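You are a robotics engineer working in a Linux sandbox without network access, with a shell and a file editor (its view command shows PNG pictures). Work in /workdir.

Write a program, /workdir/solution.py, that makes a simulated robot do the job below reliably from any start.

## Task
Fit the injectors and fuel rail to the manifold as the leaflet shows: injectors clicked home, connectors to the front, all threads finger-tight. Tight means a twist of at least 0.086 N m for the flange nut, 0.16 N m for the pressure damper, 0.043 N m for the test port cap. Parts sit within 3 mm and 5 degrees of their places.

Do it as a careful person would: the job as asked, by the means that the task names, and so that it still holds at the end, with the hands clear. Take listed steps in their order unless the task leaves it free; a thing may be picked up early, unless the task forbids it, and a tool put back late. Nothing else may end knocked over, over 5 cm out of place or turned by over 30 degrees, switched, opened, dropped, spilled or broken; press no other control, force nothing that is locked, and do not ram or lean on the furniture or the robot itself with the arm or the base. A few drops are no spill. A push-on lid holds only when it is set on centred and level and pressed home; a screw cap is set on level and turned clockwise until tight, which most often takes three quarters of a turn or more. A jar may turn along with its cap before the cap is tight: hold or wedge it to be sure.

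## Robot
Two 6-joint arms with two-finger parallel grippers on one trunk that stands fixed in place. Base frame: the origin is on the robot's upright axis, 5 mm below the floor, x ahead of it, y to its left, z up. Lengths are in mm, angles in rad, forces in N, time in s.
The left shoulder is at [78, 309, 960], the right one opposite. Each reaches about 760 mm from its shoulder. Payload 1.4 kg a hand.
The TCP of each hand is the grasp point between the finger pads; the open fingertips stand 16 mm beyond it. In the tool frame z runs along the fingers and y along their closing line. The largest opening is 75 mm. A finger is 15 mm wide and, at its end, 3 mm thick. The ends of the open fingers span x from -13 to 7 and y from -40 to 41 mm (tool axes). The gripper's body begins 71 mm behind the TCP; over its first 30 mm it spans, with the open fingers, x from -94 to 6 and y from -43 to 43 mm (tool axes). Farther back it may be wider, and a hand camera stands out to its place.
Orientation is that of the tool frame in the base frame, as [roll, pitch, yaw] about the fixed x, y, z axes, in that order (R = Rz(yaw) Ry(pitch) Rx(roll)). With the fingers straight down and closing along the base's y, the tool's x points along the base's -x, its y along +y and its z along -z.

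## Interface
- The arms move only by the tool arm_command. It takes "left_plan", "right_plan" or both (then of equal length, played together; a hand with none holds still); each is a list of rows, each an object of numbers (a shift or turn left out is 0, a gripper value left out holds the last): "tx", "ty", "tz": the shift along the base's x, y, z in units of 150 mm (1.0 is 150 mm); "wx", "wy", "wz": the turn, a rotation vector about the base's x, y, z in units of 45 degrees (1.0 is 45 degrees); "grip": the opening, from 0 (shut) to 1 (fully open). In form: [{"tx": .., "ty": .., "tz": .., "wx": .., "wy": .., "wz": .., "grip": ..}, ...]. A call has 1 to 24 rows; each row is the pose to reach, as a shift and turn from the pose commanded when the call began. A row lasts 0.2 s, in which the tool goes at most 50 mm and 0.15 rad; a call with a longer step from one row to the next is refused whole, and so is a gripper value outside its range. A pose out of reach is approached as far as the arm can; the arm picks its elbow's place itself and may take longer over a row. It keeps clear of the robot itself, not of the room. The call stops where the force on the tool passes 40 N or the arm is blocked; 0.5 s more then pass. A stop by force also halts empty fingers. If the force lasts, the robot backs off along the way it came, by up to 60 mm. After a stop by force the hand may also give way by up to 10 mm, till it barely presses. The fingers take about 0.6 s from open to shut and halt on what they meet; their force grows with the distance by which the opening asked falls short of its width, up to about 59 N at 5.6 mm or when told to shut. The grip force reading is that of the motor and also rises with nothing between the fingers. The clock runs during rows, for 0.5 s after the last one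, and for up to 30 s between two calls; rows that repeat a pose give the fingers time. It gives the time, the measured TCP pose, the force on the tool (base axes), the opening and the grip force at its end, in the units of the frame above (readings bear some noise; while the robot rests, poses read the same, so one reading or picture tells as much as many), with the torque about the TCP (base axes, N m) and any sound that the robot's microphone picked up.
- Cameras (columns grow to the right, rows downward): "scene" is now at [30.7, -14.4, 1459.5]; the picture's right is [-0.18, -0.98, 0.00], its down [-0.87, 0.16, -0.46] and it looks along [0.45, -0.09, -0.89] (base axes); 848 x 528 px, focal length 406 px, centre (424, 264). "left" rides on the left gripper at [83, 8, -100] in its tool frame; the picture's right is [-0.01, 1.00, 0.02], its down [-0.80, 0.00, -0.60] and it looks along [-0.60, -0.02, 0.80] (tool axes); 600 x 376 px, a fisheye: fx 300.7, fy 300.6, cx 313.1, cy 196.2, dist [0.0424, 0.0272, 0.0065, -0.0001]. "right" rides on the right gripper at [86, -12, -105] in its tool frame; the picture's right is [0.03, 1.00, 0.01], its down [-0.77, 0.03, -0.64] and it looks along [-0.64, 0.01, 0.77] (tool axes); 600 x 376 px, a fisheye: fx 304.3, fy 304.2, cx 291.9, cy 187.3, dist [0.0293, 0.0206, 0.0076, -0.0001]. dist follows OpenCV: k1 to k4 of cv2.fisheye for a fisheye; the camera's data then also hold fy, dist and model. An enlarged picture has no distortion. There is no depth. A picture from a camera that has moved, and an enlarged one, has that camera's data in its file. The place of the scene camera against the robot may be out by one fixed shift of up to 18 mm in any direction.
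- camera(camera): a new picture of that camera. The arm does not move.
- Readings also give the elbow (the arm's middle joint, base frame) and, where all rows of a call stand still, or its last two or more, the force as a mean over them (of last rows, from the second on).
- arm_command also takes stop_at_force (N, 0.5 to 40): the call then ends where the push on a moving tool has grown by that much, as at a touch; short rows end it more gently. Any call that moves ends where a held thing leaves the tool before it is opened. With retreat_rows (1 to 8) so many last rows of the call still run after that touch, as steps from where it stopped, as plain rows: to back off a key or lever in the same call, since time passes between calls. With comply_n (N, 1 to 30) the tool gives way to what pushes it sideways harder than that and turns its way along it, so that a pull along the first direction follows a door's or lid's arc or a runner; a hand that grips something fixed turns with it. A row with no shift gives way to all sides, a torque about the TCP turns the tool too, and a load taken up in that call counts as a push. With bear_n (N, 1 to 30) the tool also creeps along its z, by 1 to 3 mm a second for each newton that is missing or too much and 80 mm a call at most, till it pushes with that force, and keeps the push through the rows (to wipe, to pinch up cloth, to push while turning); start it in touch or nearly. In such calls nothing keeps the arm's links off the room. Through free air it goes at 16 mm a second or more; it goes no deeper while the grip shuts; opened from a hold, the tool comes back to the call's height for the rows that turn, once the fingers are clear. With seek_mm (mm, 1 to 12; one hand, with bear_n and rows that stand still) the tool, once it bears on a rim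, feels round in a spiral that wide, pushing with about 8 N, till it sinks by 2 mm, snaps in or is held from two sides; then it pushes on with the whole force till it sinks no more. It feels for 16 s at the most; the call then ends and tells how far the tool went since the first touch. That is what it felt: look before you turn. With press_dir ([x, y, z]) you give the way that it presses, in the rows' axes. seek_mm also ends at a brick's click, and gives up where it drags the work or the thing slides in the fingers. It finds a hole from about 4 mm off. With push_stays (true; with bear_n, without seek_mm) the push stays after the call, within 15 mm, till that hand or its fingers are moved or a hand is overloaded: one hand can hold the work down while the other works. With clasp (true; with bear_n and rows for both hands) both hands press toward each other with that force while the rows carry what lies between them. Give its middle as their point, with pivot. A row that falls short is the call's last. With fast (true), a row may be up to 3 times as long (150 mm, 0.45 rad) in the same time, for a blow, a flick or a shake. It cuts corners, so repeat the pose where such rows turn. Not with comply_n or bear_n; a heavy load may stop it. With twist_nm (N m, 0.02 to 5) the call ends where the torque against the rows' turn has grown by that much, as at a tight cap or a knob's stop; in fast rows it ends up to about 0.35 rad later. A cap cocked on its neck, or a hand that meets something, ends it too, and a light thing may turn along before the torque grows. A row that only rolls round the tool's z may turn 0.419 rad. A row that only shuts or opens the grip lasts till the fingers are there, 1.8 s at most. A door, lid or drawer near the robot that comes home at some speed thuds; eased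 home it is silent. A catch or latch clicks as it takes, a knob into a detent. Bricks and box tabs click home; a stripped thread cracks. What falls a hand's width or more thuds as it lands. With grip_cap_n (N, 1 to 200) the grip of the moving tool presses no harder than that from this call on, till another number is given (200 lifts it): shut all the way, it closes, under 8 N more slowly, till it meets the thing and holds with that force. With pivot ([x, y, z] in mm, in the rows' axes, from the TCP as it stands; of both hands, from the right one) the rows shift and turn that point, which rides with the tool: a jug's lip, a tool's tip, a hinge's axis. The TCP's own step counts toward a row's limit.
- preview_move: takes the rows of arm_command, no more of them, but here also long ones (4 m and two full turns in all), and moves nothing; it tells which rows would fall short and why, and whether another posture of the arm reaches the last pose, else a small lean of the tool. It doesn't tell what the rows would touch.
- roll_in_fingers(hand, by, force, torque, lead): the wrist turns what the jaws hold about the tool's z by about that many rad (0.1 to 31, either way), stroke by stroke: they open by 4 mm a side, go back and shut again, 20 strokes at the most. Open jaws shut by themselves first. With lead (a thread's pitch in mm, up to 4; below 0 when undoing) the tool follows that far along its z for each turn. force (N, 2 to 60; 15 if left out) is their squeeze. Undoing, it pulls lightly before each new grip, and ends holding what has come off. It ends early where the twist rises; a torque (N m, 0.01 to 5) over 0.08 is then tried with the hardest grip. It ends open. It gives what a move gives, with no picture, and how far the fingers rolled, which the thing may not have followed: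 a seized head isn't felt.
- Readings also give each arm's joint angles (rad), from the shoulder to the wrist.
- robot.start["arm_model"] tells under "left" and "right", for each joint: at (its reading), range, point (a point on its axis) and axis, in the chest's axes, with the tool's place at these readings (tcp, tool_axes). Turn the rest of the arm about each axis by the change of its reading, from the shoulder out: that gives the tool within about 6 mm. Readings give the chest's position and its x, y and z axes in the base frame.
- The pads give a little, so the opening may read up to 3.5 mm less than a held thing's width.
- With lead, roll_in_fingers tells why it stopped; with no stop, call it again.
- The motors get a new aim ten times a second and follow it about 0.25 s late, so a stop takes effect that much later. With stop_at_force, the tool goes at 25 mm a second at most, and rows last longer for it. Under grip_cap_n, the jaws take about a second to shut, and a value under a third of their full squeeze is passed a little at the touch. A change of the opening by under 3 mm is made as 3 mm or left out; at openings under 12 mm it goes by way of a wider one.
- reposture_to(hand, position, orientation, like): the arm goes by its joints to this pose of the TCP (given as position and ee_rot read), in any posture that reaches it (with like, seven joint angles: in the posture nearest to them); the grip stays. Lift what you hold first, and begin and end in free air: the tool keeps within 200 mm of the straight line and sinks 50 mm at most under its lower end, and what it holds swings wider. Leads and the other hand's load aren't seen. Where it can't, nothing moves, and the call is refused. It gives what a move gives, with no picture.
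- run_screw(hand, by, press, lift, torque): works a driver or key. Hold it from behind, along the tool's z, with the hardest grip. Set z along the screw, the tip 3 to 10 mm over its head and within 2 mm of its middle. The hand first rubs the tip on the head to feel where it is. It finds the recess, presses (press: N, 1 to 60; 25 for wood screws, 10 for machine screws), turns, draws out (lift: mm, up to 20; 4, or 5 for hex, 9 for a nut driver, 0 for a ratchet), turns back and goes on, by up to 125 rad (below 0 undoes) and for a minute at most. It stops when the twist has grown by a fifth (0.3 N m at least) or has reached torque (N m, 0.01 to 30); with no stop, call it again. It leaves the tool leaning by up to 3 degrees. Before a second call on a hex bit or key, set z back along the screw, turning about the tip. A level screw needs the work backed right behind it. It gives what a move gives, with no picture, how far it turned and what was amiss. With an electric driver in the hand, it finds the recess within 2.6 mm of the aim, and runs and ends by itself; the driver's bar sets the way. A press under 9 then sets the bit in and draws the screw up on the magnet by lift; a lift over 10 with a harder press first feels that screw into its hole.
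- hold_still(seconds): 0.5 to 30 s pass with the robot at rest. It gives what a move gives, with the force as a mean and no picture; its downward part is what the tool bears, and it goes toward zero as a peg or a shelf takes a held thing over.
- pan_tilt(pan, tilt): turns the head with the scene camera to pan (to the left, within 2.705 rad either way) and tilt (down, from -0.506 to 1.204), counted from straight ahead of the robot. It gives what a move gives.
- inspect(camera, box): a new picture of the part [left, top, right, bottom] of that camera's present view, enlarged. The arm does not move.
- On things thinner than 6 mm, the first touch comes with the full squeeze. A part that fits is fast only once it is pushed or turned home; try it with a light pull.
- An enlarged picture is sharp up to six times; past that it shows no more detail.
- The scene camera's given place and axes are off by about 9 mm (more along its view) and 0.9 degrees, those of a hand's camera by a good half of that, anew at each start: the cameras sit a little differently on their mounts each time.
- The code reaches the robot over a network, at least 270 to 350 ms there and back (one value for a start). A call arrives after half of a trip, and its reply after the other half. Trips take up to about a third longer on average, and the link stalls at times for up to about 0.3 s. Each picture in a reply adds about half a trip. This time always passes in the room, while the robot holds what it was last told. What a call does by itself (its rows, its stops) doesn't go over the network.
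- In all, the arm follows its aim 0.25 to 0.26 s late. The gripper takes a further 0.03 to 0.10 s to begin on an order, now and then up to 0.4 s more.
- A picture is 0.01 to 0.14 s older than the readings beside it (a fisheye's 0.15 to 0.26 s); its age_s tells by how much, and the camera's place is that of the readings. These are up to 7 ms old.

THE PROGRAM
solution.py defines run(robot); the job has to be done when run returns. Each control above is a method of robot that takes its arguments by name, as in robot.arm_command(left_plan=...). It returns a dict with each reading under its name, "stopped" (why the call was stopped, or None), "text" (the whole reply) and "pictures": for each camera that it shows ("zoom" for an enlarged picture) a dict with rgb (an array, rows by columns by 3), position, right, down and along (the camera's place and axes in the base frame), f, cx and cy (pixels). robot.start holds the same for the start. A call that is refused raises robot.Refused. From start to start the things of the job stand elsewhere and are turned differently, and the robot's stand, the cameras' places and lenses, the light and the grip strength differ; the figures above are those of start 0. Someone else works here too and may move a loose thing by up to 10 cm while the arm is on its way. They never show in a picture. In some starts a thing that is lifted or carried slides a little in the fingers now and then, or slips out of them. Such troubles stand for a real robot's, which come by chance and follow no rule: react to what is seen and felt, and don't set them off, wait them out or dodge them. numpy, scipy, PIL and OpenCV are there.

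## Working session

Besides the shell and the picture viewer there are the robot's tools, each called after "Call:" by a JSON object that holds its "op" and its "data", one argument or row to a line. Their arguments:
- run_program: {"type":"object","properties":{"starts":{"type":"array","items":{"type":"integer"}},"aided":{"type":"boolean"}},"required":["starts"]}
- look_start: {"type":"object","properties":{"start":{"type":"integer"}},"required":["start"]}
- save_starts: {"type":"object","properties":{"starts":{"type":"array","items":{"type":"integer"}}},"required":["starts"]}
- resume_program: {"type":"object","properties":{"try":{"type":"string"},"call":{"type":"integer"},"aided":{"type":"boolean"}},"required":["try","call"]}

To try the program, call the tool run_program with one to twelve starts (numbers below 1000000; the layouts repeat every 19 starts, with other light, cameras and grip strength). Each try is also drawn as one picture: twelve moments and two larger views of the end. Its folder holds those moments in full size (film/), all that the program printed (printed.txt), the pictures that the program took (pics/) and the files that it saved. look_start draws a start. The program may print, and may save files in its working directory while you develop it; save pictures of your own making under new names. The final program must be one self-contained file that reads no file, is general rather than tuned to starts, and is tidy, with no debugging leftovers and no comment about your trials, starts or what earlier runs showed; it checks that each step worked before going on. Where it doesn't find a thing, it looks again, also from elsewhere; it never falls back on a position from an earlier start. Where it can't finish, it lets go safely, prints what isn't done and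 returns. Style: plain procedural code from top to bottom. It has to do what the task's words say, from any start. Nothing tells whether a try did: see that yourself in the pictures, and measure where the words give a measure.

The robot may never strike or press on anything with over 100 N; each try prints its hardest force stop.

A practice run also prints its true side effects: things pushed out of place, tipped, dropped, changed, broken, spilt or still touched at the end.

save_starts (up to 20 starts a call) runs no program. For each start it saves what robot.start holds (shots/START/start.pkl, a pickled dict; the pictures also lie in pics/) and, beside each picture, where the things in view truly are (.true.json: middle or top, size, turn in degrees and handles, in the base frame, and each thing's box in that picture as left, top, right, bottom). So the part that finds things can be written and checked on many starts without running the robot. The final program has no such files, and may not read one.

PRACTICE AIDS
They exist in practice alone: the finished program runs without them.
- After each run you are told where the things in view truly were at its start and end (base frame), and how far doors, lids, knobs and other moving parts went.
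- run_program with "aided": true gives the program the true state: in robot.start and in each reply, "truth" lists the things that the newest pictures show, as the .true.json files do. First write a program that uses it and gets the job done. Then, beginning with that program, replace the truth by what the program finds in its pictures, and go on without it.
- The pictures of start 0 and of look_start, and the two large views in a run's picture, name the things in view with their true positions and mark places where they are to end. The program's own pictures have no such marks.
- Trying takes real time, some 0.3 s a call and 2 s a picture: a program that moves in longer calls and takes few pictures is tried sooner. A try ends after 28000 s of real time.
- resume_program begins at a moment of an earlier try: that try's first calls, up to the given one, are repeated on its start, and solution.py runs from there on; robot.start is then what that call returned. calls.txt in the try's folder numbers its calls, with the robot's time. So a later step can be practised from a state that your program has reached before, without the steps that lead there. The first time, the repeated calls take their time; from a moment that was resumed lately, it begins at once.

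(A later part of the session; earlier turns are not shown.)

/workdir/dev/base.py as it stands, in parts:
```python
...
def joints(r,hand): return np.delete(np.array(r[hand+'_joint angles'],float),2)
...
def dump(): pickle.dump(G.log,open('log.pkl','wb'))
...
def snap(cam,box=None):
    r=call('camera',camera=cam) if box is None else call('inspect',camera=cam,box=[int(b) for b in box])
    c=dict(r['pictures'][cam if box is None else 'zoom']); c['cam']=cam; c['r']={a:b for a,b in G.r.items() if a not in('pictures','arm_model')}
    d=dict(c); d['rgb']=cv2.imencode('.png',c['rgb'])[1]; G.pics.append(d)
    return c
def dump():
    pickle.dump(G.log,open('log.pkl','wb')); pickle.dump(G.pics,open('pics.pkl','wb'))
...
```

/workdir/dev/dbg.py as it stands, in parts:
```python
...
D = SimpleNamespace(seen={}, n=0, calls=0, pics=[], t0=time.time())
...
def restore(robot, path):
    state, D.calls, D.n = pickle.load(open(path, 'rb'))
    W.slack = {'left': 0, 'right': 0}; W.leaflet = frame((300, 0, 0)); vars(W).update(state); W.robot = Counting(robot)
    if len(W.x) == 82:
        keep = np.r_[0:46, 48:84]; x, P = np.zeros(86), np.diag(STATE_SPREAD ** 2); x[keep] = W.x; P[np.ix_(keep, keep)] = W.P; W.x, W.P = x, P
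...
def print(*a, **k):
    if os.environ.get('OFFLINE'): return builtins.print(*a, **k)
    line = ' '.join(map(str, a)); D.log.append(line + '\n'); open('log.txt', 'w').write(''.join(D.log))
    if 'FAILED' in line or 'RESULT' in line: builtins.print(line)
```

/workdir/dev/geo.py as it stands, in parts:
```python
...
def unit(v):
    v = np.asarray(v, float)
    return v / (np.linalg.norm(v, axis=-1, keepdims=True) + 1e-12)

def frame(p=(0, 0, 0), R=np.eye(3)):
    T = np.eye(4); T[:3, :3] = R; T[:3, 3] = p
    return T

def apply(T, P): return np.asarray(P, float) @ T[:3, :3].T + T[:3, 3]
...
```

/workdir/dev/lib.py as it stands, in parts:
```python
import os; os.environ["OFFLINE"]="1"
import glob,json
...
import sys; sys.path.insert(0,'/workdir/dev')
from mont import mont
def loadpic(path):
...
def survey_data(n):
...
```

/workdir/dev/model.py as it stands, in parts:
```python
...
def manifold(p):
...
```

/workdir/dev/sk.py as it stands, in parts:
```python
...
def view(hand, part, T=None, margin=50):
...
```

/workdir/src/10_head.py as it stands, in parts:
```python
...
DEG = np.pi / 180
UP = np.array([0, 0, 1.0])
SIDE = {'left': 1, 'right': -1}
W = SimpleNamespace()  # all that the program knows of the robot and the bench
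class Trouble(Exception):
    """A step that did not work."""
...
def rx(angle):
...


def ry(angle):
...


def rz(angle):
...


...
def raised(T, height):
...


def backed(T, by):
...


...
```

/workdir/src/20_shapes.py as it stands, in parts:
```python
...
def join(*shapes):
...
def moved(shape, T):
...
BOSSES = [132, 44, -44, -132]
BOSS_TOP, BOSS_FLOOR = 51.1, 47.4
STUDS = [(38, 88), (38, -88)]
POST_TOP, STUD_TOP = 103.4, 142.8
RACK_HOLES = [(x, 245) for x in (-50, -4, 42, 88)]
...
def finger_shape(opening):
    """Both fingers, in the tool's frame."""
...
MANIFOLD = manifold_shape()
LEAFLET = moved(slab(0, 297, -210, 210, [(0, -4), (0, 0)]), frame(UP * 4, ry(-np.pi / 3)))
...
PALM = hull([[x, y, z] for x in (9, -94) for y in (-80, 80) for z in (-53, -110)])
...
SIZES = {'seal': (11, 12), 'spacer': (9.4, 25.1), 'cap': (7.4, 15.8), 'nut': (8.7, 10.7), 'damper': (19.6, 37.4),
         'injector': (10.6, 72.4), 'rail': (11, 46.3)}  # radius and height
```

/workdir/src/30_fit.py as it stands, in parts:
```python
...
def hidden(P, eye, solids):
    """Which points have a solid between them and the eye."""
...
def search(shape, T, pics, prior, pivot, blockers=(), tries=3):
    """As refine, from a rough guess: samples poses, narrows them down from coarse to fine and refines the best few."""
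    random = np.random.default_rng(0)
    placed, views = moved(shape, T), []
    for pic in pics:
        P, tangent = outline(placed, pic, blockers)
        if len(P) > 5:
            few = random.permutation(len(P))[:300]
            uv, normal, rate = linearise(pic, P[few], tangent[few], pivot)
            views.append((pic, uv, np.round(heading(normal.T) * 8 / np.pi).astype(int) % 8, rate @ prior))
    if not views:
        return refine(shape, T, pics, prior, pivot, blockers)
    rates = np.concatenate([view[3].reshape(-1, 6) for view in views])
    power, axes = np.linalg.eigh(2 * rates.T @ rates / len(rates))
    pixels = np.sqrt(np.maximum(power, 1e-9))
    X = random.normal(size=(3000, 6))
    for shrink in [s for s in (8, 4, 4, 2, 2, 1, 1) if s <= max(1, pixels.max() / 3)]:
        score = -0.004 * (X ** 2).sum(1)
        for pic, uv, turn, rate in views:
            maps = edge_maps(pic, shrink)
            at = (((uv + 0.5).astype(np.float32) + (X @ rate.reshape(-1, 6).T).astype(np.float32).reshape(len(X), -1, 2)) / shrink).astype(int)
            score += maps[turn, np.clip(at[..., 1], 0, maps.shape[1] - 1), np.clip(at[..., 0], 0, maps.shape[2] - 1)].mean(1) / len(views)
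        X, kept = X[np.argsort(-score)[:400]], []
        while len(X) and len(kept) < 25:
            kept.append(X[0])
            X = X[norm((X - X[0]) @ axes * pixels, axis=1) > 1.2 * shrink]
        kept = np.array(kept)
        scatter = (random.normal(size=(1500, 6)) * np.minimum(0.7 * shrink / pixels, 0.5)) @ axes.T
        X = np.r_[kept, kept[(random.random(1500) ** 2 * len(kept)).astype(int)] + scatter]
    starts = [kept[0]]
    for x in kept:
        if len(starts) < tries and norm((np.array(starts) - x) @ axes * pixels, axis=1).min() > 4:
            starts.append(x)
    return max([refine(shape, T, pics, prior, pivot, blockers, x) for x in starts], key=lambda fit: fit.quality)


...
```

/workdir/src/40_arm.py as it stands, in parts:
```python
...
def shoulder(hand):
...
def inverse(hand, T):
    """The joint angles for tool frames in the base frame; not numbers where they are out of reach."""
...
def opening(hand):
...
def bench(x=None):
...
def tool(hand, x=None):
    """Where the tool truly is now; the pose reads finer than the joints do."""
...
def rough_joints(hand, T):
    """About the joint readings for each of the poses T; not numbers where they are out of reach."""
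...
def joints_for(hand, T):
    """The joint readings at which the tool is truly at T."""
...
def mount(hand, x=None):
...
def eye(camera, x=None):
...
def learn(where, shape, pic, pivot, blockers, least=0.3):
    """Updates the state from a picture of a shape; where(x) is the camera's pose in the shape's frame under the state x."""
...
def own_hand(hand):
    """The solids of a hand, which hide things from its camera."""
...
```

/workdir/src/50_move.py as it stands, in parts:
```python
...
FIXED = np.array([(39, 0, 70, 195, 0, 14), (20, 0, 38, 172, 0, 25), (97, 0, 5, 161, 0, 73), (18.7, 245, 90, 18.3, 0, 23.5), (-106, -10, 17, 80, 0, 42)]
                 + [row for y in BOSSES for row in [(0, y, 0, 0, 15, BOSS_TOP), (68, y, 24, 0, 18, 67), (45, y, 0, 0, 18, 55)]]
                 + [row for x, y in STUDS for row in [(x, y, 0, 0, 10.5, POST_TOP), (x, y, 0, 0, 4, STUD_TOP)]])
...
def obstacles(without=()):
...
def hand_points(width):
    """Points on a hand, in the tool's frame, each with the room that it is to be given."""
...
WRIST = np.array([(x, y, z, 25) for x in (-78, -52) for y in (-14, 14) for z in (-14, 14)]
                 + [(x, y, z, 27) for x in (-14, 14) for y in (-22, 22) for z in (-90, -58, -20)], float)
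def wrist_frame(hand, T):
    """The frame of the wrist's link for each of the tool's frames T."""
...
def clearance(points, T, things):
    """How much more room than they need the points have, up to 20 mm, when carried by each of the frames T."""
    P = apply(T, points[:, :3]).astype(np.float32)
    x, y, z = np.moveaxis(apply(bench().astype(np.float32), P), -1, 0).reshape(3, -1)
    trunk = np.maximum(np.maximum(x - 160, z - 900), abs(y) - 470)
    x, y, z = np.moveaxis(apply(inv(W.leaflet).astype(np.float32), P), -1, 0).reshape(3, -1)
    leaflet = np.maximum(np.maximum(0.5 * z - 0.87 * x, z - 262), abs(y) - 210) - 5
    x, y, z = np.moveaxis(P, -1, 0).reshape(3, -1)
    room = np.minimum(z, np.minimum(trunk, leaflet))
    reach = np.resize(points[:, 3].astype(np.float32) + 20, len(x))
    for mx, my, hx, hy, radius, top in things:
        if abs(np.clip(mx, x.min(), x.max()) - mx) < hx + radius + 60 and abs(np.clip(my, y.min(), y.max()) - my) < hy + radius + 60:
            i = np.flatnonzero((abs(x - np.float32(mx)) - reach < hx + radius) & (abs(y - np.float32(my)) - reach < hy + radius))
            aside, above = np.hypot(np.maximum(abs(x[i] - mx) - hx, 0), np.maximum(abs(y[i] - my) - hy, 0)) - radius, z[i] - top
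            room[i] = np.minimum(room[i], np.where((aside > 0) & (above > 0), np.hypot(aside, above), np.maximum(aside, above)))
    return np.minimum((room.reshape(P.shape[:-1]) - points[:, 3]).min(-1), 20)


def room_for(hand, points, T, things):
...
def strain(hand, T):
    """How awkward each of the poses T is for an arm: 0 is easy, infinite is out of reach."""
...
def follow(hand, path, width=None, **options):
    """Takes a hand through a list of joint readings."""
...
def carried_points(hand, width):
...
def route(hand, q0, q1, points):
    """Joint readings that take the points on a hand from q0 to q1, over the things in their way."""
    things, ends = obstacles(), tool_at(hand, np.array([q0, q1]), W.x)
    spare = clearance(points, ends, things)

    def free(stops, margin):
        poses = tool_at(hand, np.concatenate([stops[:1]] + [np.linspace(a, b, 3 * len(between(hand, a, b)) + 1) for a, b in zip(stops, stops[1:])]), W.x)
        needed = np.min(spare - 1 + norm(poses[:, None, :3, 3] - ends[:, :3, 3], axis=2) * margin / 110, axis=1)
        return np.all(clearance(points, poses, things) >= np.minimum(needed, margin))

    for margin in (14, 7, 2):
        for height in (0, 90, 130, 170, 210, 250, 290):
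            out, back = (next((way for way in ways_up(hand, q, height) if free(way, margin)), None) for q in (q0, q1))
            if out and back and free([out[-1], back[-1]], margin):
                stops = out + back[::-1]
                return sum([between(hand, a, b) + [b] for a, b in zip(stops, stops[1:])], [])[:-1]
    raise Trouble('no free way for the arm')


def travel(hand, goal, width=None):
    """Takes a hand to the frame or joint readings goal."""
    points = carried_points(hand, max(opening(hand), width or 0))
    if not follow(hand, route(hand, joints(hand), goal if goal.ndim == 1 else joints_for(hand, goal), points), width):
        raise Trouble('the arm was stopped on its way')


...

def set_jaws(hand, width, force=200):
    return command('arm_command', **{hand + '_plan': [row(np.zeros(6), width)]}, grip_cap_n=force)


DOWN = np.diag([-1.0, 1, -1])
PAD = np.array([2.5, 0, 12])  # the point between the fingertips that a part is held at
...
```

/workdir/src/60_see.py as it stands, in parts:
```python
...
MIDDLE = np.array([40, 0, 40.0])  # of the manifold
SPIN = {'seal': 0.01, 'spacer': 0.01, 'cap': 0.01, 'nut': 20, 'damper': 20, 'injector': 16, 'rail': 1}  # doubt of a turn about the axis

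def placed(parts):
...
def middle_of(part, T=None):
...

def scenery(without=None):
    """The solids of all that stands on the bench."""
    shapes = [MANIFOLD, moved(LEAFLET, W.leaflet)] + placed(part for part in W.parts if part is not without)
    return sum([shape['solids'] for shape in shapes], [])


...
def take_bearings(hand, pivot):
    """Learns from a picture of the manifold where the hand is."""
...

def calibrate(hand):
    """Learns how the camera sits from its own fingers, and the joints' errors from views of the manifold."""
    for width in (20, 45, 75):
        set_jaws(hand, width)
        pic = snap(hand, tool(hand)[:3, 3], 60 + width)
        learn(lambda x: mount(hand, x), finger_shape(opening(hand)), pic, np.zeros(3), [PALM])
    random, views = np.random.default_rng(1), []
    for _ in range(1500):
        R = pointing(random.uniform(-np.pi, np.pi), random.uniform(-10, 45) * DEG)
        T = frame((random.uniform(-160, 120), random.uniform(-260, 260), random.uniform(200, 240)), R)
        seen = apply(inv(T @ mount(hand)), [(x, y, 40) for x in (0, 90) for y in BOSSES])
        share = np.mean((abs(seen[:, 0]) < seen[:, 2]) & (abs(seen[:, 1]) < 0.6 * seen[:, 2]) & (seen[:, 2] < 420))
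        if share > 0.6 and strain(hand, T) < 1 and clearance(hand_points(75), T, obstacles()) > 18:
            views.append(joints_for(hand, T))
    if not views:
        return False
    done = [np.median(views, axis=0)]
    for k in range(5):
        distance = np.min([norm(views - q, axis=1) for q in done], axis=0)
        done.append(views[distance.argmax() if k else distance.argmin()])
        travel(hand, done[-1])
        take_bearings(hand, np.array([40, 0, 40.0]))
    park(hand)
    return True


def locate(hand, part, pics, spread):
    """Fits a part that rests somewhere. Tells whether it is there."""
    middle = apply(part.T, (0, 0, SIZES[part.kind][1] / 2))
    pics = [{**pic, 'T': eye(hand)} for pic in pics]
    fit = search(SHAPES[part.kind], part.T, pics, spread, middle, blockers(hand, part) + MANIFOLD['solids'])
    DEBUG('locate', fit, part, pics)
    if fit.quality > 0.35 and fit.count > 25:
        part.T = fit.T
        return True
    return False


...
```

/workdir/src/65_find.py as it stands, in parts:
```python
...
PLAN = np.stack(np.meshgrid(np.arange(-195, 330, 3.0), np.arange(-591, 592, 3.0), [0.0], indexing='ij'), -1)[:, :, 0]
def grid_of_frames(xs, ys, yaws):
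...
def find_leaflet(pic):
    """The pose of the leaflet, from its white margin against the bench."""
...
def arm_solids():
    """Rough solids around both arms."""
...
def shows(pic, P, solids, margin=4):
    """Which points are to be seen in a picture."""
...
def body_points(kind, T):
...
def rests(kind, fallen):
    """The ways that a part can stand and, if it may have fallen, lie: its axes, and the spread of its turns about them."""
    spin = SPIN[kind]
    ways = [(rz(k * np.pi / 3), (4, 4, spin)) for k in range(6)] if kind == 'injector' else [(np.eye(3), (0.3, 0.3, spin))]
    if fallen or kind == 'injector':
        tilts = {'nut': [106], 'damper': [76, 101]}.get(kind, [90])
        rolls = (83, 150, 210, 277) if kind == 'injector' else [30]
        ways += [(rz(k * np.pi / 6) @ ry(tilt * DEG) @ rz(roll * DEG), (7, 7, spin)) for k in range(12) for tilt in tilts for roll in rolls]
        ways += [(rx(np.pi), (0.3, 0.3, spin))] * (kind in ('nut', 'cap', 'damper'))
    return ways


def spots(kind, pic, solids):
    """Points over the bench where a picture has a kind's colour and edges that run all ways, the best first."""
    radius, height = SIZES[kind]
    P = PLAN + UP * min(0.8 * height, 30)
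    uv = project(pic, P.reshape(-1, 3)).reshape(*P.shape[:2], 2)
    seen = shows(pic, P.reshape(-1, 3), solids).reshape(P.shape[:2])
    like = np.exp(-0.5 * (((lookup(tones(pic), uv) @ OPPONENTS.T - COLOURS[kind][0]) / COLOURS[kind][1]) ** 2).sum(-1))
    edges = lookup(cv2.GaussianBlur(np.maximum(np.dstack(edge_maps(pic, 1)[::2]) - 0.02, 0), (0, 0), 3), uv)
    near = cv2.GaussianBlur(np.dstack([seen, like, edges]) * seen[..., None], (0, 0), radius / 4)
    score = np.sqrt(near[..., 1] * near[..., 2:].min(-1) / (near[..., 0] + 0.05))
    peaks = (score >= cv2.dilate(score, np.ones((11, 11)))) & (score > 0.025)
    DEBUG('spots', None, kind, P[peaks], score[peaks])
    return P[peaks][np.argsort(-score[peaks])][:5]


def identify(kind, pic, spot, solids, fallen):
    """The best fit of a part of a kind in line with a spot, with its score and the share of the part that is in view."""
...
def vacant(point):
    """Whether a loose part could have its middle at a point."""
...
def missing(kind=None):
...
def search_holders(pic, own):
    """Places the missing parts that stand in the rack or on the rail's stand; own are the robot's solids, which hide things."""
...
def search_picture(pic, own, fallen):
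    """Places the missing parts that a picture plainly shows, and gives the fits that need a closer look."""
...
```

```bash
cd /workdir && python - <<'EOF'
s=open('/workdir/src/65_find.py').read()
s=s.replace("(score > 0.025)","(score > 0.045)").replace("    DEBUG('spots', None, kind, P[peaks], score[peaks])\n","")
s=s.replace("""    ways = [(rz(k * np.pi / 3), (4, 4, spin)) for k in range(6)] if kind == 'injector' else [(np.eye(3), (0.3, 0.3, spin))]
""","""    lean = 4 if kind == 'injector' else 0.3
    ways = [(rz(yaw * DEG), (lean, lean, spin)) for yaw in {'injector': range(0, 360, 60), 'nut': (0, 30)}.get(kind, [0])]
""")
s+='''def next_patch(cells, near):
    """The cells to look at next: a picture's worth, from the one closest to the point near."""
    first = cells[norm(cells - near, axis=1).argmin()]
    middle = cells[norm(cells - first, axis=1) < 190].mean(0)
    return first, cells[norm(cells - middle, axis=1) < max(140, norm(first - middle) + 1)]


def follow_lead(lead, fallen):
    """Has a close look at a doubtful fit, and places the part if it is there."""
    hand = face(body_points(lead.kind, lead.T))
    if hand:
        pic = snap(hand, lead.middle, 70 + SIZES[lead.kind][1])
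        fit = identify(lead.kind, pic, lead.middle, own_hand(hand) + scenery(), fallen)
        if fit.score > 0.36 and fit.share > 0.4:
            missing(lead.kind)[0].T = fit.T


def survey(near, fallen=False):
    """Looks for the missing parts, from near a point outward: with the scene camera, then with the hands' where that does not see."""
    for hand in SIDE:
        park(hand)
    for point in ((-100, 20, 30), (20, 245, 40)):
        if missing('rail') or missing('injector'):
            search_holders(snap('scene', np.array(point), 260), arm_solids())
    cells = PLAN[3::8, ::8].reshape(-1, 3) + UP * 8
    reached = np.min([norm((apply(bench(), cells) - shoulder(hand))[:, :2], axis=1) for hand in SIDE], axis=0) < 750
    cells = cells[reached & (clearance(np.zeros((1, 4)), frame(cells), FIXED) > 6)]
    in_view = shows({**W.lenses['scene'], 'T': eye('scene')}, cells, arm_solids() + scenery(), 12)
    leads = []
    for by_hand, cells in ((False, cells[in_view]), (True, cells[~in_view]), (True, cells[in_view])):
        for _ in range(16):
            while by_hand and leads:
                lead = leads.pop(np.argmax([lead.score for lead in leads]))
                if missing(lead.kind) and vacant(lead.middle):
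                    follow_lead(lead, fallen)
            if not missing() or not len(cells):
                break
            first, patch = next_patch(cells, near)
            camera = face(patch) if by_hand else 'scene'
            cells = cells[norm(cells - first, axis=1) > 40]
            if camera:
                pic, own = snap(camera, patch.mean(0), 300), own_hand(camera) if by_hand else arm_solids()
                leads += search_picture(pic, own, fallen)
                cells = cells[~shows(pic, cells, own + scenery(), 20)]


'''
open('/workdir/src/65_find.py','w').write(s)

s=open('/workdir/src/60_see.py').read()
a=s.index('def calibrate'); b=s.index('def locate(')
s=s[:a]+'''def view_poses(hand, target, farthest, floor):
    """Random poses that a hand can take, clear of all things and of the height floor, with its camera toward target."""
    azimuth, lean, tilt, right, down, distance = W.random.uniform((-np.pi, -0.7, -0.5, -0.5, -0.4, 130), (np.pi, 0.7, 0.9, 0.5, 0.05, farthest), (2500, 6)).T
    R = rz(azimuth) @ rx(lean) @ ry(-tilt) @ DOWN
    sight = apply(mount(hand), unit(np.c_[right, down, np.ones(len(R))]) * distance[:, None])
    T = frame(target - np.einsum('nij,nj->ni', R, sight), R)
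    T = T[strain(hand, T) < 1.5]
    return T[room_for(hand, hand_points(75), T, np.r_[obstacles(), [(200, 0, 400, 700, 0, floor)]]) > 12]


def shares_seen(hand, T, P, solids, wide):
    """For each of the poses T, the share of the points that a hand's camera sees, out to so wide a view."""
    carried = apply(inv(T), P).reshape(-1, 3)
    x, y, z = apply(inv(mount(hand)), carried).T
    seen = (abs(x) < wide * z) & (abs(y) < 0.58 * z) & ~hidden(carried, mount(hand)[:3, 3], finger_shape(75)['solids'] + [PALM])
    seen[seen] = ~hidden(np.tile(P, (len(T), 1))[seen], np.repeat((T @ mount(hand))[:, :3, 3], len(P), 0)[seen], solids)
    return seen.reshape(len(T), len(P)).mean(1)


def face(P, hands=None):
    """Takes a hand to where its camera sees the points well, and the manifold too. Tells which hand, if any can."""
    options = []
    for hand in hands or W.hands:
        T = view_poses(hand, P.mean(0), 400, 80 if missing('injector') else 40)
        if len(T):
            sight = (T @ mount(hand))[:, :3, 3] - P.mean(0)
            share = shares_seen(hand, T, P[::1 + len(P) // 25], scenery(at=P.mean(0)), 0.7)
            merit = 3 * share + shares_seen(hand, T, LANDMARKS, [], 1.2) + unit(sight)[:, 2] - norm(sight, axis=1) / 300 - 0.3 * strain(hand, T)
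            options += [(merit.max(), hand, T[merit.argmax()])] * int(share.max() > 0.15)
    if not options:
        return None
    _, hand, T = max(options, key=lambda option: option[0])
    travel(hand, T, 75)
    take_bearings(hand, P.mean(0))
    return hand


def calibrate(hand):
    """Learns how the camera sits from its own fingers, and the joints' errors from views of the manifold. Tells whether it could."""
    T = np.concatenate([view_poses(hand, MIDDLE + (0, y, 0), 560, 110) for y in (-120, 0, 120)])
    T = T[shares_seen(hand, T, LANDMARKS, [], 1) > 0.6]
    if len(T) < 10:
        return False
    distance = norm((T @ mount(hand))[:, :3, 3] - MIDDLE, axis=1)
    views = rough_joints(hand, T[distance < max(340, np.percentile(distance, 30))])
    for width in (20, 45, 75):
        set_jaws(hand, width)
        learn(lambda x: mount(hand, x), finger_shape(opening(hand)), snap(hand, tool(hand)[:3, 3], 60 + width), np.zeros(3), [PALM])
    bent, straight = views[views[:, 2] >= min(0.85, np.median(views[:, 2]))], views[views[:, 2] < 0.62]
    chosen = [bent[norm(bent - np.median(bent, axis=0), axis=1).argmin()]]
    for _ in range(4):
        chosen.append(bent[np.min([norm(bent - q, axis=1) for q in chosen], axis=0).argmax()])
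    if len(straight):
        chosen += [straight[straight[:, 0].argmin()], straight[straight[:, 0].argmax()]]
    good = 0
    for q in chosen:
        travel(hand, q)
        good += take_bearings(hand, MIDDLE)
    return good >= 3


'''+s[b:]
s=s.replace('''def scenery(without=None):
    """The solids of all that stands on the bench."""
    shapes = [MANIFOLD, moved(LEAFLET, W.leaflet)] + placed(part for part in W.parts if part is not without)
    return sum([shape['solids'] for shape in shapes], [])
''','''def scenery(at=np.inf):
    """The solids of all that stands on the bench, but for a part that has its middle at the given point."""
    others = [part for part in W.parts if part.T is not None and norm(middle_of(part) - at) > 6]
    return sum([shape['solids'] for shape in [MANIFOLD, moved(LEAFLET, W.leaflet)] + placed(others)], [])
''').replace("SPIN = {","LANDMARKS = np.array([(x, y, 55.0) for x in (0, 90) for y in BOSSES])\nSPIN = {")
open('/workdir/src/60_see.py','w').write(s)

s=open('/workdir/src/30_fit.py').read()
s=s.replace("random.permutation(len(P))[:300]","random.permutation(len(P))[:100 * tries]").replace("X = random.normal(size=(3000, 6))","X = random.normal(size=(1000 * tries, 6))")
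s=s.replace("random.normal(size=(1500, 6))","random.normal(size=(500 * tries, 6))").replace("random.random(1500)","random.random(len(scatter))")
open('/workdir/src/30_fit.py','w').write(s)

s=open('/workdir/src/50_move.py').read()
s=s.replace("    for mx, my, hx, hy, radius, top in things:\n","    for mx, my, hx, hy, radius, top in things if len(x) else []:\n")
s=s.replace("spare = clearance(points, ends, things)","spare = room_for(hand, points, ends, things)").replace("np.all(clearance(points, poses, things) >=","np.all(room_for(hand, points, poses, things) >=")
a=s.index('def travel'); b=s.index('def set_jaws')
s=s[:a]+'''def swing_to(hand, q, width=None):
    if width is not None and opening(hand) > width + 3:
        set_jaws(hand, width)
    if not follow(hand, route(hand, joints(hand), q, carried_points(hand, opening(hand)))):
        raise Trouble('the arm was stopped on its way')
    if width is not None and abs(opening(hand) - width) > 2:
        set_jaws(hand, width)


def park(hand):
    """Folds an arm away, out to its side."""
    q = inverse(hand, frame((130, 550 * SIDE[hand], 1030), rz(1.3 * SIDE[hand]) @ DOWN))
    if norm(joints(hand) - q) > 0.1:
        swing_to(hand, q)


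def travel(hand, goal, width=None):
    """Takes a hand to the frame or joint readings goal, with the other arm out of the way."""
    park('left' if hand == 'right' else 'right')
    swing_to(hand, goal if goal.ndim == 1 else joints_for(hand, goal), width)


'''+s[b:]
open('/workdir/src/50_move.py','w').write(s)
EOF
cat > src/70_plan.py <<'EOF'
# ---------------------------------------------------------------- choosing grips

AZIMUTHS = np.arange(36) * 10 * DEG
TILTS = np.r_[-44:-30:6, -24:16:8, 16:65:4] * DEG
TOOL_AXES = rz(AZIMUTHS) @ ry(-TILTS)[:, None] @ DOWN
# The holds of each kind: how far up the part the fingertips end, how far from the fingers' flat edge its axis runs,
# the opening to come with, and what the hold costs. The last ones are for getting a part out of a tight place.
HOLDS = {'seal': [(5, 4.5, 33, 0), (6, 4, 28, 0.4), (8, 3, 28, 2)],
         'injector': [(55.5, 4.5, 27, 0), (55.5, 4.5, 21, 0.3), (63, 4, 22, 2)],
         'spacer': [(11, 4.5, 30, 0), (16, 4, 25, 0.4), (20.5, 2, 25, 2)],
         'nut': [(4, 4.5, 27, 0), (4, 4, 22, 0.4), (6, 2.5, 22, 2)],
         'cap': [(5.5, 4.5, 26, 0), (8, 4, 21, 0.4), (11.5, 2.5, 21, 2)],
         'damper': [(17, 4.5, 51, 0), (25, 4, 44, 0.6), (28.5, 2.5, 43, 2)],
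         'rail': [(18, 4.5 + y, 36, (y / 40) ** 2) for y in range(-50, 51, 10)]}
GRIPPED = {'seal': (16.5, 22.5), 'injector': (10.5, 14.7), 'spacer': (16.3, 19.5), 'nut': (11, 14.8), 'cap': (12.5, 15.5), 'damper': (32.5, 40),
           'rail': (20, 23.5)}  # the openings at which a part is properly held
FORCES = {'seal': 20, 'injector': 200, 'spacer': 40, 'nut': 40, 'cap': 40, 'damper': 200, 'rail': 200}
FLATS = {'nut': np.arange(36) % 6 == 0, 'rail': np.arange(36) % 18 == 9}  # the azimuths at which the fingers meet flats


def grips(kind):
    """The tool's frames in a part's frame, by hold, tilt and azimuth."""
    frames = np.array([frame(-TOOL_AXES @ (7 - edge, 0, PAD[2]), TOOL_AXES) for _, edge, _, _ in HOLDS[kind]])
    frames[..., 2, 3] += np.array(HOLDS[kind])[:, :1, None] - apply(frames, [(7, 0, 16), (-3, 0, 16)])[..., 2].min(-1)
    return frames


def pose_costs(T, kind, width, things, lift):
    """For each hand, the cost of the poses T, which it comes to along its fingers and lifts straight up from."""
    ways = [(T, width), (raised(T, lift), width), (backed(T, 14), width), (backed(T, 35), width), (T, GRIPPED[kind][0] + 2)]
    lean, tilt = np.arcsin(np.clip(T[..., 2, 1], -1, 1)), np.arccos(np.clip(-T[..., 2, 2], -1, 1))
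    cost = np.array([np.max([strain(hand, way) for way, _ in ways[:4]], axis=0) + (0 if hand in W.hands else np.inf) for hand in SIDE])
    cost += np.where(abs(lean) < 0.5, 8 * lean ** 2 + tilt ** 2 + (tilt > 0.93), np.inf)
    for way, opened in ways if things is not None else []:
        reached, room = (cost < np.inf).any(0), np.zeros(cost.shape)
        room[:, reached] = clearance(hand_points(opened), way[reached], things)
        for k, hand in enumerate(SIDE):
            room[k, reached] = np.minimum(room[k, reached], clearance(WRIST, wrist_frame(hand, way[reached]), things))
        cost += np.where(room > -3, np.maximum(0, 1 - room / 4) ** 2 / 2 + np.maximum(0, -room), np.inf)
    return cost


def grip_costs(kind, T, things, lift=25):
    """The costs of holding a part at T among things, by hand, hold, tilt and azimuth."""
    allowed = FLATS.get(kind, AZIMUTHS >= 0)
    cost = np.full((2, len(HOLDS[kind])) + TOOL_AXES.shape[:2], np.inf)
    for k, (G, (_, _, width, extra)) in enumerate(zip(grips(kind), HOLDS[kind])):
        cost[:, k][..., allowed] = pose_costs(T @ G[:, allowed], kind, width, things, lift) + extra
    return cost


def best_carry(kind, source, target, place, onward):
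    """The cheapest grip that suits both ends of a carry; onward is the further cost of each turn about its axis that the part may arrive with."""
    total = np.array([source + np.roll(target, -turn, -1) + onward[turn] for turn in range(36)])
    turn, hand, hold, tilt, azimuth = np.unravel_index(total.argmin(), total.shape)
    return SimpleNamespace(cost=total.min(), hand=list(SIDE)[hand], grip=grips(kind)[hold, tilt, azimuth], width=HOLDS[kind][hold][2],
                           place=place @ frame(R=rz(AZIMUTHS[turn])), hold=hold, tilt=tilt, final=False)


def resting_places(part, things):
    """Where a part can be put down, to be taken again with another grip."""
    if part.kind == 'rail':
        return []
    if part.kind == 'injector':
        places = [(x, y, 5) for x, y in RACK_HOLES] + [(0, y, INJECTOR_HOME + 1) for y in BOSSES]
        others = [other.T[:3, 3] for other in W.parts if other.kind == 'injector' and other is not part and other.T is not None]
        return [frame(place) for place in places if all(norm(other - place) > 20 for other in others)]
    places = grid_of_frames((-160, -105, -50, 5, 60), np.arange(-440, 441, 40), [0])
    return list(places[clearance(np.array([(0, 0, 0, SIZES[part.kind][0] + 14)]), raised(places, 60), things + (0, 0, 0, 0, 0, 60)) > 4])


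def free_turns(kind, place, things):
    """No cost for each turn about its axis with which a part has room at a place, an infinite one for the others."""
    if kind != 'injector':
        return np.zeros(36)
    return np.where(clearance(np.array([(22, 0, 47, 9.0)]), place @ frame(R=rz(AZIMUTHS)), things) > 2, 0, np.inf)


def plan_carry(part, goal, target):
    """The first carry of the cheapest way of a part to its goal, where its grips cost target: straight there, or by a resting place."""
    kind, things = part.kind, obstacles([part])
    source = grip_costs(kind, part.T, things)
    arrival = np.where((AZIMUTHS == 0) | (kind not in ('injector', 'rail')), 0, np.inf)
    best = best_carry(kind, source, target, goal, arrival)
    best.final = True
    ending = target if kind == 'injector' else target.min(-1, keepdims=True)

    def by_way_of(place, among):
        there = grip_costs(kind, place, among)
        onward = np.array([(np.roll(there, -turn, -1) + ending).min() for turn in range(36)])
        return best_carry(kind, source, there, place, np.minimum(onward, 12) + 1.5 + free_turns(kind, place, things))

    if best.cost > source.min() + target.min() + 1.8:
        for least, place in sorted(((by_way_of(place, None).cost, place) for place in resting_places(part, things)), key=lambda entry: entry[0])[:14]:
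            if least + 0.2 < best.cost:
                best = min(best, by_way_of(place, things), key=lambda carry: carry.cost)
    return best


def stroke_costs(cost, steps):
    """The costs of clockwise strokes over so many azimuths, by the grip that they begin with."""
    return np.max([np.roll(cost, k, -1) for k in range(steps + 1)], axis=0) + 18 / steps - 1


EOF
sed -i 's/^RAIL_STAND = .*/RAIL_STAND = (-106.2, -10, 5)\nINJECTOR_HOME, RAIL_HOME = 40.3, 99.6/' src/20_shapes.py
cat > dev/q3.py <<'EOF'
exec(open('/workdir/dev/lib.py').read())
def DEBUG(*a): pass
def setup(n):
    path=f'/workdir/data/lay{n}.pkl'
    if os.path.exists(path): return restore(SimpleNamespace(start=None),path)
    d=survey_data(n); W.leaflet=find_leaflet(d['pics'][0]); W.hands=['right'] if n in (1,17) else list(SIDE); W.random=np.random.default_rng(0)
    for p in W.parts:
        if p.kind=='injector': p.T=None
    pics=[p for p in d['pics'][1:] if 'dist' not in p]
    for p in (pics[2],pics[6],pics[7],pics[3]): search_holders(p,arm_solids())
    leads=sum([search_picture(p,arm_solids(),False) for p in (pics[2],pics[6],pics[7],pics[3])],[])
    if missing(): missing()[0].T=max(leads,key=lambda l:l.score*l.share).T
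    pickle.dump(({k:v for k,v in vars(W).items() if k!='robot'},D.calls,D.n),open(path,'wb'))
def go(kind,goal,lift,thread=False):
    out=[]
    for k in range(4):
        opts=[]
        parts=[part] if k else [p for p in W.parts if p.kind==kind and not p.home]
        target=grip_costs(kind,goal,obstacles(parts),lift)
        if thread:
            keep=FLATS.pop('nut'); target=grip_costs(kind,goal,obstacles(parts),lift); FLATS['nut']=keep
            target=np.min([stroke_costs(target,s) for s in (6,12,18)],axis=0)
        c,part=min([(plan_carry(p,goal,target),p) for p in parts],key=lambda o:o[0].cost)
        out.append(f"{c.hand[0]}{c.hold}/{TILTS[c.tilt]/DEG:.0f}" + ('' if c.final else f"@{c.place[0,3]:.0f},{c.place[1,3]:.0f}"))
        if k==0: out.insert(0,f"{kind[:3]}[{c.cost:.1f}]")
        if c.cost==np.inf: out.append(f'FAIL{part.T[:2,3]} target {target.min():.1f}'); part.T=goal; break
        part.T=c.place
        if c.final: break
    part.home=True; print(' '.join(out),end=' | ',flush=True)
if __name__=='__main__':
  for n in map(int,sys.argv[1:]):
    setup(n); print(n,end=': '); t0=time.time()
    print('src',[(p.kind[:3],round(c,1)) for p in W.parts for c in [float(grip_costs(p.kind,p.T,obstacles([p])).min())] if c>2.5])
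    for y in BOSSES: go('seal',frame((0,y,BOSS_FLOOR)),15)
    for p in W.parts:
        if not p.home and p.T[0,3]>100 and abs(p.T[1,3])<200:
            pl=resting_places(p,obstacles([p])); p.T=min(pl,key=lambda T:norm(T[:2,3]-(-80,np.sign(p.T[1,3])*300)))
    for y in BOSSES: go('injector',frame((0,y,40.3),rz(np.pi)),30)
    for x,y in STUDS: go('spacer',frame((x,y,POST_TOP)),48)
    go('rail',frame((0,0,99.6)),22)
    for x,y in STUDS: go('nut',frame((x,y,134.6)),15,True)
    go('cap',frame((0,130,137.9)),15,True); go('damper',frame((0,-136,137.9)),15,True)
    print(round(time.time()-t0),'s')
EOF
(OMP_NUM_THREADS=1 python dev/q3.py $(seq 0 9) > /tmp/a.txt 2>&1 &  OMP_NUM_THREADS=1 python dev/q3.py $(seq 10 18) > /tmp/b.txt 2>&1; wait; cat /tmp/a.txt /tmp/b.txt)
```

```text
0: src [('spa', inf)]
sea[0.5] l0/16 | sea[0.6] r0/20 | sea[0.5] r0/16 | sea[0.4] r0/8 | inj[0.2] l0/16 | inj[0.5] l0/24 | inj[1.7] l0/44 | inj[2.6] l0/0@-50,245 r0/40 | spa[0.6] l0/28 | spa[0.4] r0/24 | rai[2.8] r5/32 | nut[2.3] l0/48 | nut[1.7] r0/36 | cap[1.3] l0/28 | dam[1.4] r0/36 | 46 s
1: src []
sea[0.3] r0/0 | sea[0.3] r0/0 | sea[1.1] r0/32 | sea[2.3] r0/52 | inj[0.3] r0/20 | inj[0.6] r0/28 | inj[0.9] r0/-24 | inj[1.3] r0/40 | spa[0.2] r0/16 | spa[0.1] r0/-8 | rai[2.0] r5/0 | nut[0.9] r0/20 | nut[0.6] r0/8 | cap[2.6] r0/-8@5,-400 r0/20 | dam[0.1] r0/8 | 44 s
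2: src []
sea[0.5] r0/16 | sea[0.5] r0/0 | sea[1.6] l0/44 | sea[3.3] l0/48@-160,0 r0/0 | inj[0.5] l0/24 | inj[2.1] l0/16@-50,245 r0/24 | inj[2.6] l0/28@-50,245 r0/24 | inj[5.4] l0/-44@-50,245 r0/24 | spa[0.3] r0/20 | spa[0.2] r0/16 | rai[2.1] r5/8 | nut[1.5] r0/36 | nut[2.2] l0/8@-160,80 r0/8 | cap[1.6] r0/40 | dam[0.3] r0/8 | 63 s
3: src []
sea[0.3] l0/0 | sea[0.5] l0/16 | sea[0.4] r0/-8 | sea[0.3] r0/0 | inj[0.0] l0/0 | inj[0.0] l0/0 | inj[0.2] l0/16 | inj[0.5] l0/24 | spa[0.8] l0/36 | spa[0.2] r0/20 | rai[2.1] l5/8 | nut[0.5] l0/8 | nut[1.8] l0/40 | cap[0.1] l0/8 | dam[1.0] r0/8 | 51 s
4: src []
sea[0.6] l0/20 | sea[0.5] r0/16 | sea[0.3] r0/0 | sea[0.3] r0/0 | inj[0.0] l0/0 | inj[0.0] l0/8 | inj[0.1] l0/8 | inj[0.8] l0/-16 | spa[0.5] l0/28 | spa[0.3] r0/-8 | rai[2.1] l5/8 | nut[0.5] l0/8 | nut[1.4] l0/32 | cap[0.2] l0/8 | dam[0.3] r0/8 | 51 s
5: src []
sea[0.3] l0/0 | sea[0.3] l0/0 | sea[0.3] r0/0 | sea[0.4] r0/8 | inj[0.0] l0/0 | inj[0.0] l0/8 | inj[0.2] l0/16 | inj[1.8] l0/32 | spa[0.2] l0/20 | spa[0.6] r0/32 | rai[2.1] l5/16 | nut[0.6] l0/8 | nut[0.7] r0/8 | cap[1.7] r0/0@-160,-80 l0/8 | dam[0.3] r0/8 | 58 s
6: src []
sea[0.4] r0/8 | sea[0.3] r0/0 | sea[0.3] r0/0 | sea[1.8] l0/0@-160,280 r0/0 | inj[0.2] r0/16 | inj[0.7] r0/32 | inj[1.4] r0/28 | inj[1.6] r0/44 | spa[0.2] r0/16 | spa[1.7] r0/48 | rai[2.0] r5/8 | nut[1.3] r0/24 | nut[2.5] r0/52 | cap[1.1] r0/24 | dam[0.3] r0/8 | 50 s
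7: src [('nut', inf)]
sea[0.4] l0/0 | sea[0.4] l0/0 | sea[0.6] l0/-16 | sea[0.7] r0/24 | inj[0.0] l0/0 | inj[0.2] l0/8 | inj[0.3] l0/20 | inj[2.2] l0/32@0,-132 r0/0 | spa[0.5] r0/28 | spa[0.2] r0/16 | rai[2.1] r5/16 | nut[1.1] l0/20 | nut[1.5] r0/36 | cap[2.0] r0/0@-160,-120 l0/8 | dam[0.4] r0/8 | 58 s
8: src [('spa', 4.6), ('inj', inf), ('nut', inf)]
sea[0.5] l0/16 | sea[0.5] r0/-8 | sea[1.3] l0/36 | sea[1.8] l0/0@-160,40 r0/0 | inj[0.3] l0/16 | inj[0.8] l0/32 | inj[2.1] l0/8@-50,245 r0/28 | inj[inf] l0/-44 FAIL[-100.34  270.63] target 0.0 | spa[0.5] r0/28 | spa[8.2] r1/60 | rai[2.4] r5/20 | nut[2.0] r0/44 | nut[1.1] r0/24 | cap[2.4] r0/44 | dam[0.9] r0/20 | 47 s
9: src []
sea[0.4] l0/8 | sea[0.3] r0/0 | sea[0.4] r0/8 | sea[1.5] l0/40 | inj[0.2] l0/16 | inj[0.6] l0/-16 | inj[2.0] l0/0@-50,245 r0/24 | inj[2.2] l0/16@-50,245 r0/24 | spa[0.2] r0/20 | spa[0.1] r0/8 | rai[2.0] r5/8 | nut[1.2] r0/28 | nut[1.5] r0/36 | cap[1.3] r0/28 | dam[0.3] r0/8 | 52 s
10: src [('spa', inf)]
sea[0.4] l0/0 | sea[0.5] l0/16 | sea[0.4] r0/8 | sea[0.7] r0/24 | inj[0.1] l0/8 | inj[0.3] l0/20 | inj[2.1] l0/0@-4,245 l0/32 | inj[2.7] l0/16@-50,245 r0/40 | spa[0.8] r0/36 | spa[0.2] r0/20 | rai[2.5] r5/24 | nut[1.6] l0/36 | nut[1.4] r0/32 | cap[1.0] l0/20 | dam[0.9] r0/20 | 53 s
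11: src []
sea[0.3] l0/0 | sea[0.3] l0/0 | sea[0.4] l0/8 | sea[0.7] r0/20 | inj[0.0] l0/0 | inj[0.0] l0/0 | inj[0.0] l0/0 | inj[0.0] l0/0 | spa[0.0] l0/0 | spa[0.1] l0/8 | rai[2.0] l5/-8 | nut[0.2] l0/8 | nut[0.8] l0/20 | cap[0.1] l0/8 | dam[0.5] l0/8 | 50 s
12: src [('dam', 14.4), ('cap', 4.0)]
sea[0.3] l0/0 | sea[0.3] l0/0 | sea[0.7] r0/24 | sea[0.9] l0/28 | inj[0.0] l0/0 | inj[0.1] l0/8 | inj[0.3] l0/20 | inj[2.3] l0/16@-4,245 l0/32 | spa[0.7] l0/32 | spa[0.6] r0/32 | rai[2.3] l5/20 | nut[1.0] l0/24 | nut[2.9] r0/36 | cap[0.5] l0/8 | dam[1.7] r0/36 | 47 s
13: src []
sea[0.3] l0/0 | sea[0.3] l0/0 | sea[0.4] l0/8 | sea[0.3] r0/0 | inj[0.0] l0/0 | inj[0.0] l0/8 | inj[0.2] l0/8 | inj[0.4] l0/20 | spa[1.2] r0/40 | spa[0.2] r0/20 | rai[2.1] l5/16 | nut[0.7] l0/8 | nut[1.6] l0/36 | cap[0.5] l0/8 | dam[0.9] r0/8 | 50 s
14: src [('inj', inf)]
sea[0.4] l0/8 | sea[0.4] r0/8 | sea[0.3] r0/0 | sea[1.8] l0/0@-160,0 r0/0 | inj[0.2] l0/16 | inj[0.4] l0/24 | inj[1.3] l0/40 | inj[inf] l0/-44 FAIL[-78.43 262.44] target 0.0 | spa[0.4] r0/24 | spa[0.2] r0/20 | rai[2.2] r5/16 | nut[1.6] r0/32 | nut[2.4] l0/0@-160,280 r0/20 | cap[1.1] l0/24 | dam[0.6] r0/8 | 51 s
15: src []
sea[0.3] l0/0 | sea[0.4] r0/8 | sea[0.5] l0/-8 | sea[0.6] r0/16 | inj[0.0] l0/0 | inj[0.0] l0/8 | inj[0.1] l0/-8 | inj[3.1] l0/60 | spa[0.5] l0/28 | spa[0.2] r0/-8 | rai[2.0] l5/8 | nut[1.0] l0/0 | nut[0.5] r0/8 | cap[1.6] r0/0@-160,-80 l0/8 | dam[0.3] r0/8 | 55 s
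16: src [('nut', inf)]
sea[0.4] l0/8 | sea[0.7] r0/24 | sea[0.8] l0/28 | sea[2.3] l0/36 | inj[0.2] l0/16 | inj[0.5] l0/24 | inj[2.0] l0/0@-50,245 l0/28 | inj[2.7] l0/16@-4,245 l0/40 | spa[0.4] l0/24 | spa[0.5] r0/24 | rai[2.7] r5/32 | nut[2.1] l0/40 | nut[2.4] r0/36 | cap[2.7] r0/8@-160,0 l0/24 | dam[1.2] r0/24 | 54 s
17: src [('nut', 4.6)]
sea[0.3] r0/0 | sea[0.3] r0/0 | sea[0.4] r0/-8 | sea[3.2] r0/52 | inj[0.1] r0/8 | inj[0.2] r0/16 | inj[0.2] r0/16 | inj[1.0] r0/-16 | spa[0.1] r0/8 | spa[0.1] r0/-8 | rai[2.1] r5/0 | nut[0.4] r0/8 | nut[0.3] r0/0 | cap[0.9] r0/24 | dam[3.0] r0/-32@-160,-400 r0/0 | 44 s
18: src []
sea[0.6] r0/20 | sea[0.8] r0/28 | sea[1.5] r0/44 | sea[2.1] r0/52 | inj[0.5] l0/28 | inj[2.0] l0/0@-50,245 r0/28 | inj[2.6] l0/28@-50,245 r0/28 | inj[4.2] l0/-44@-50,245 r0/28 | spa[0.5] r0/28 | spa[0.3] r0/20 | rai[2.5] r5/-8 | nut[2.8] r0/52 | nut[3.7] l0/36@-160,120 r0/28 | cap[1.9] r0/40 | dam[1.0] r0/20 | 53 s
```

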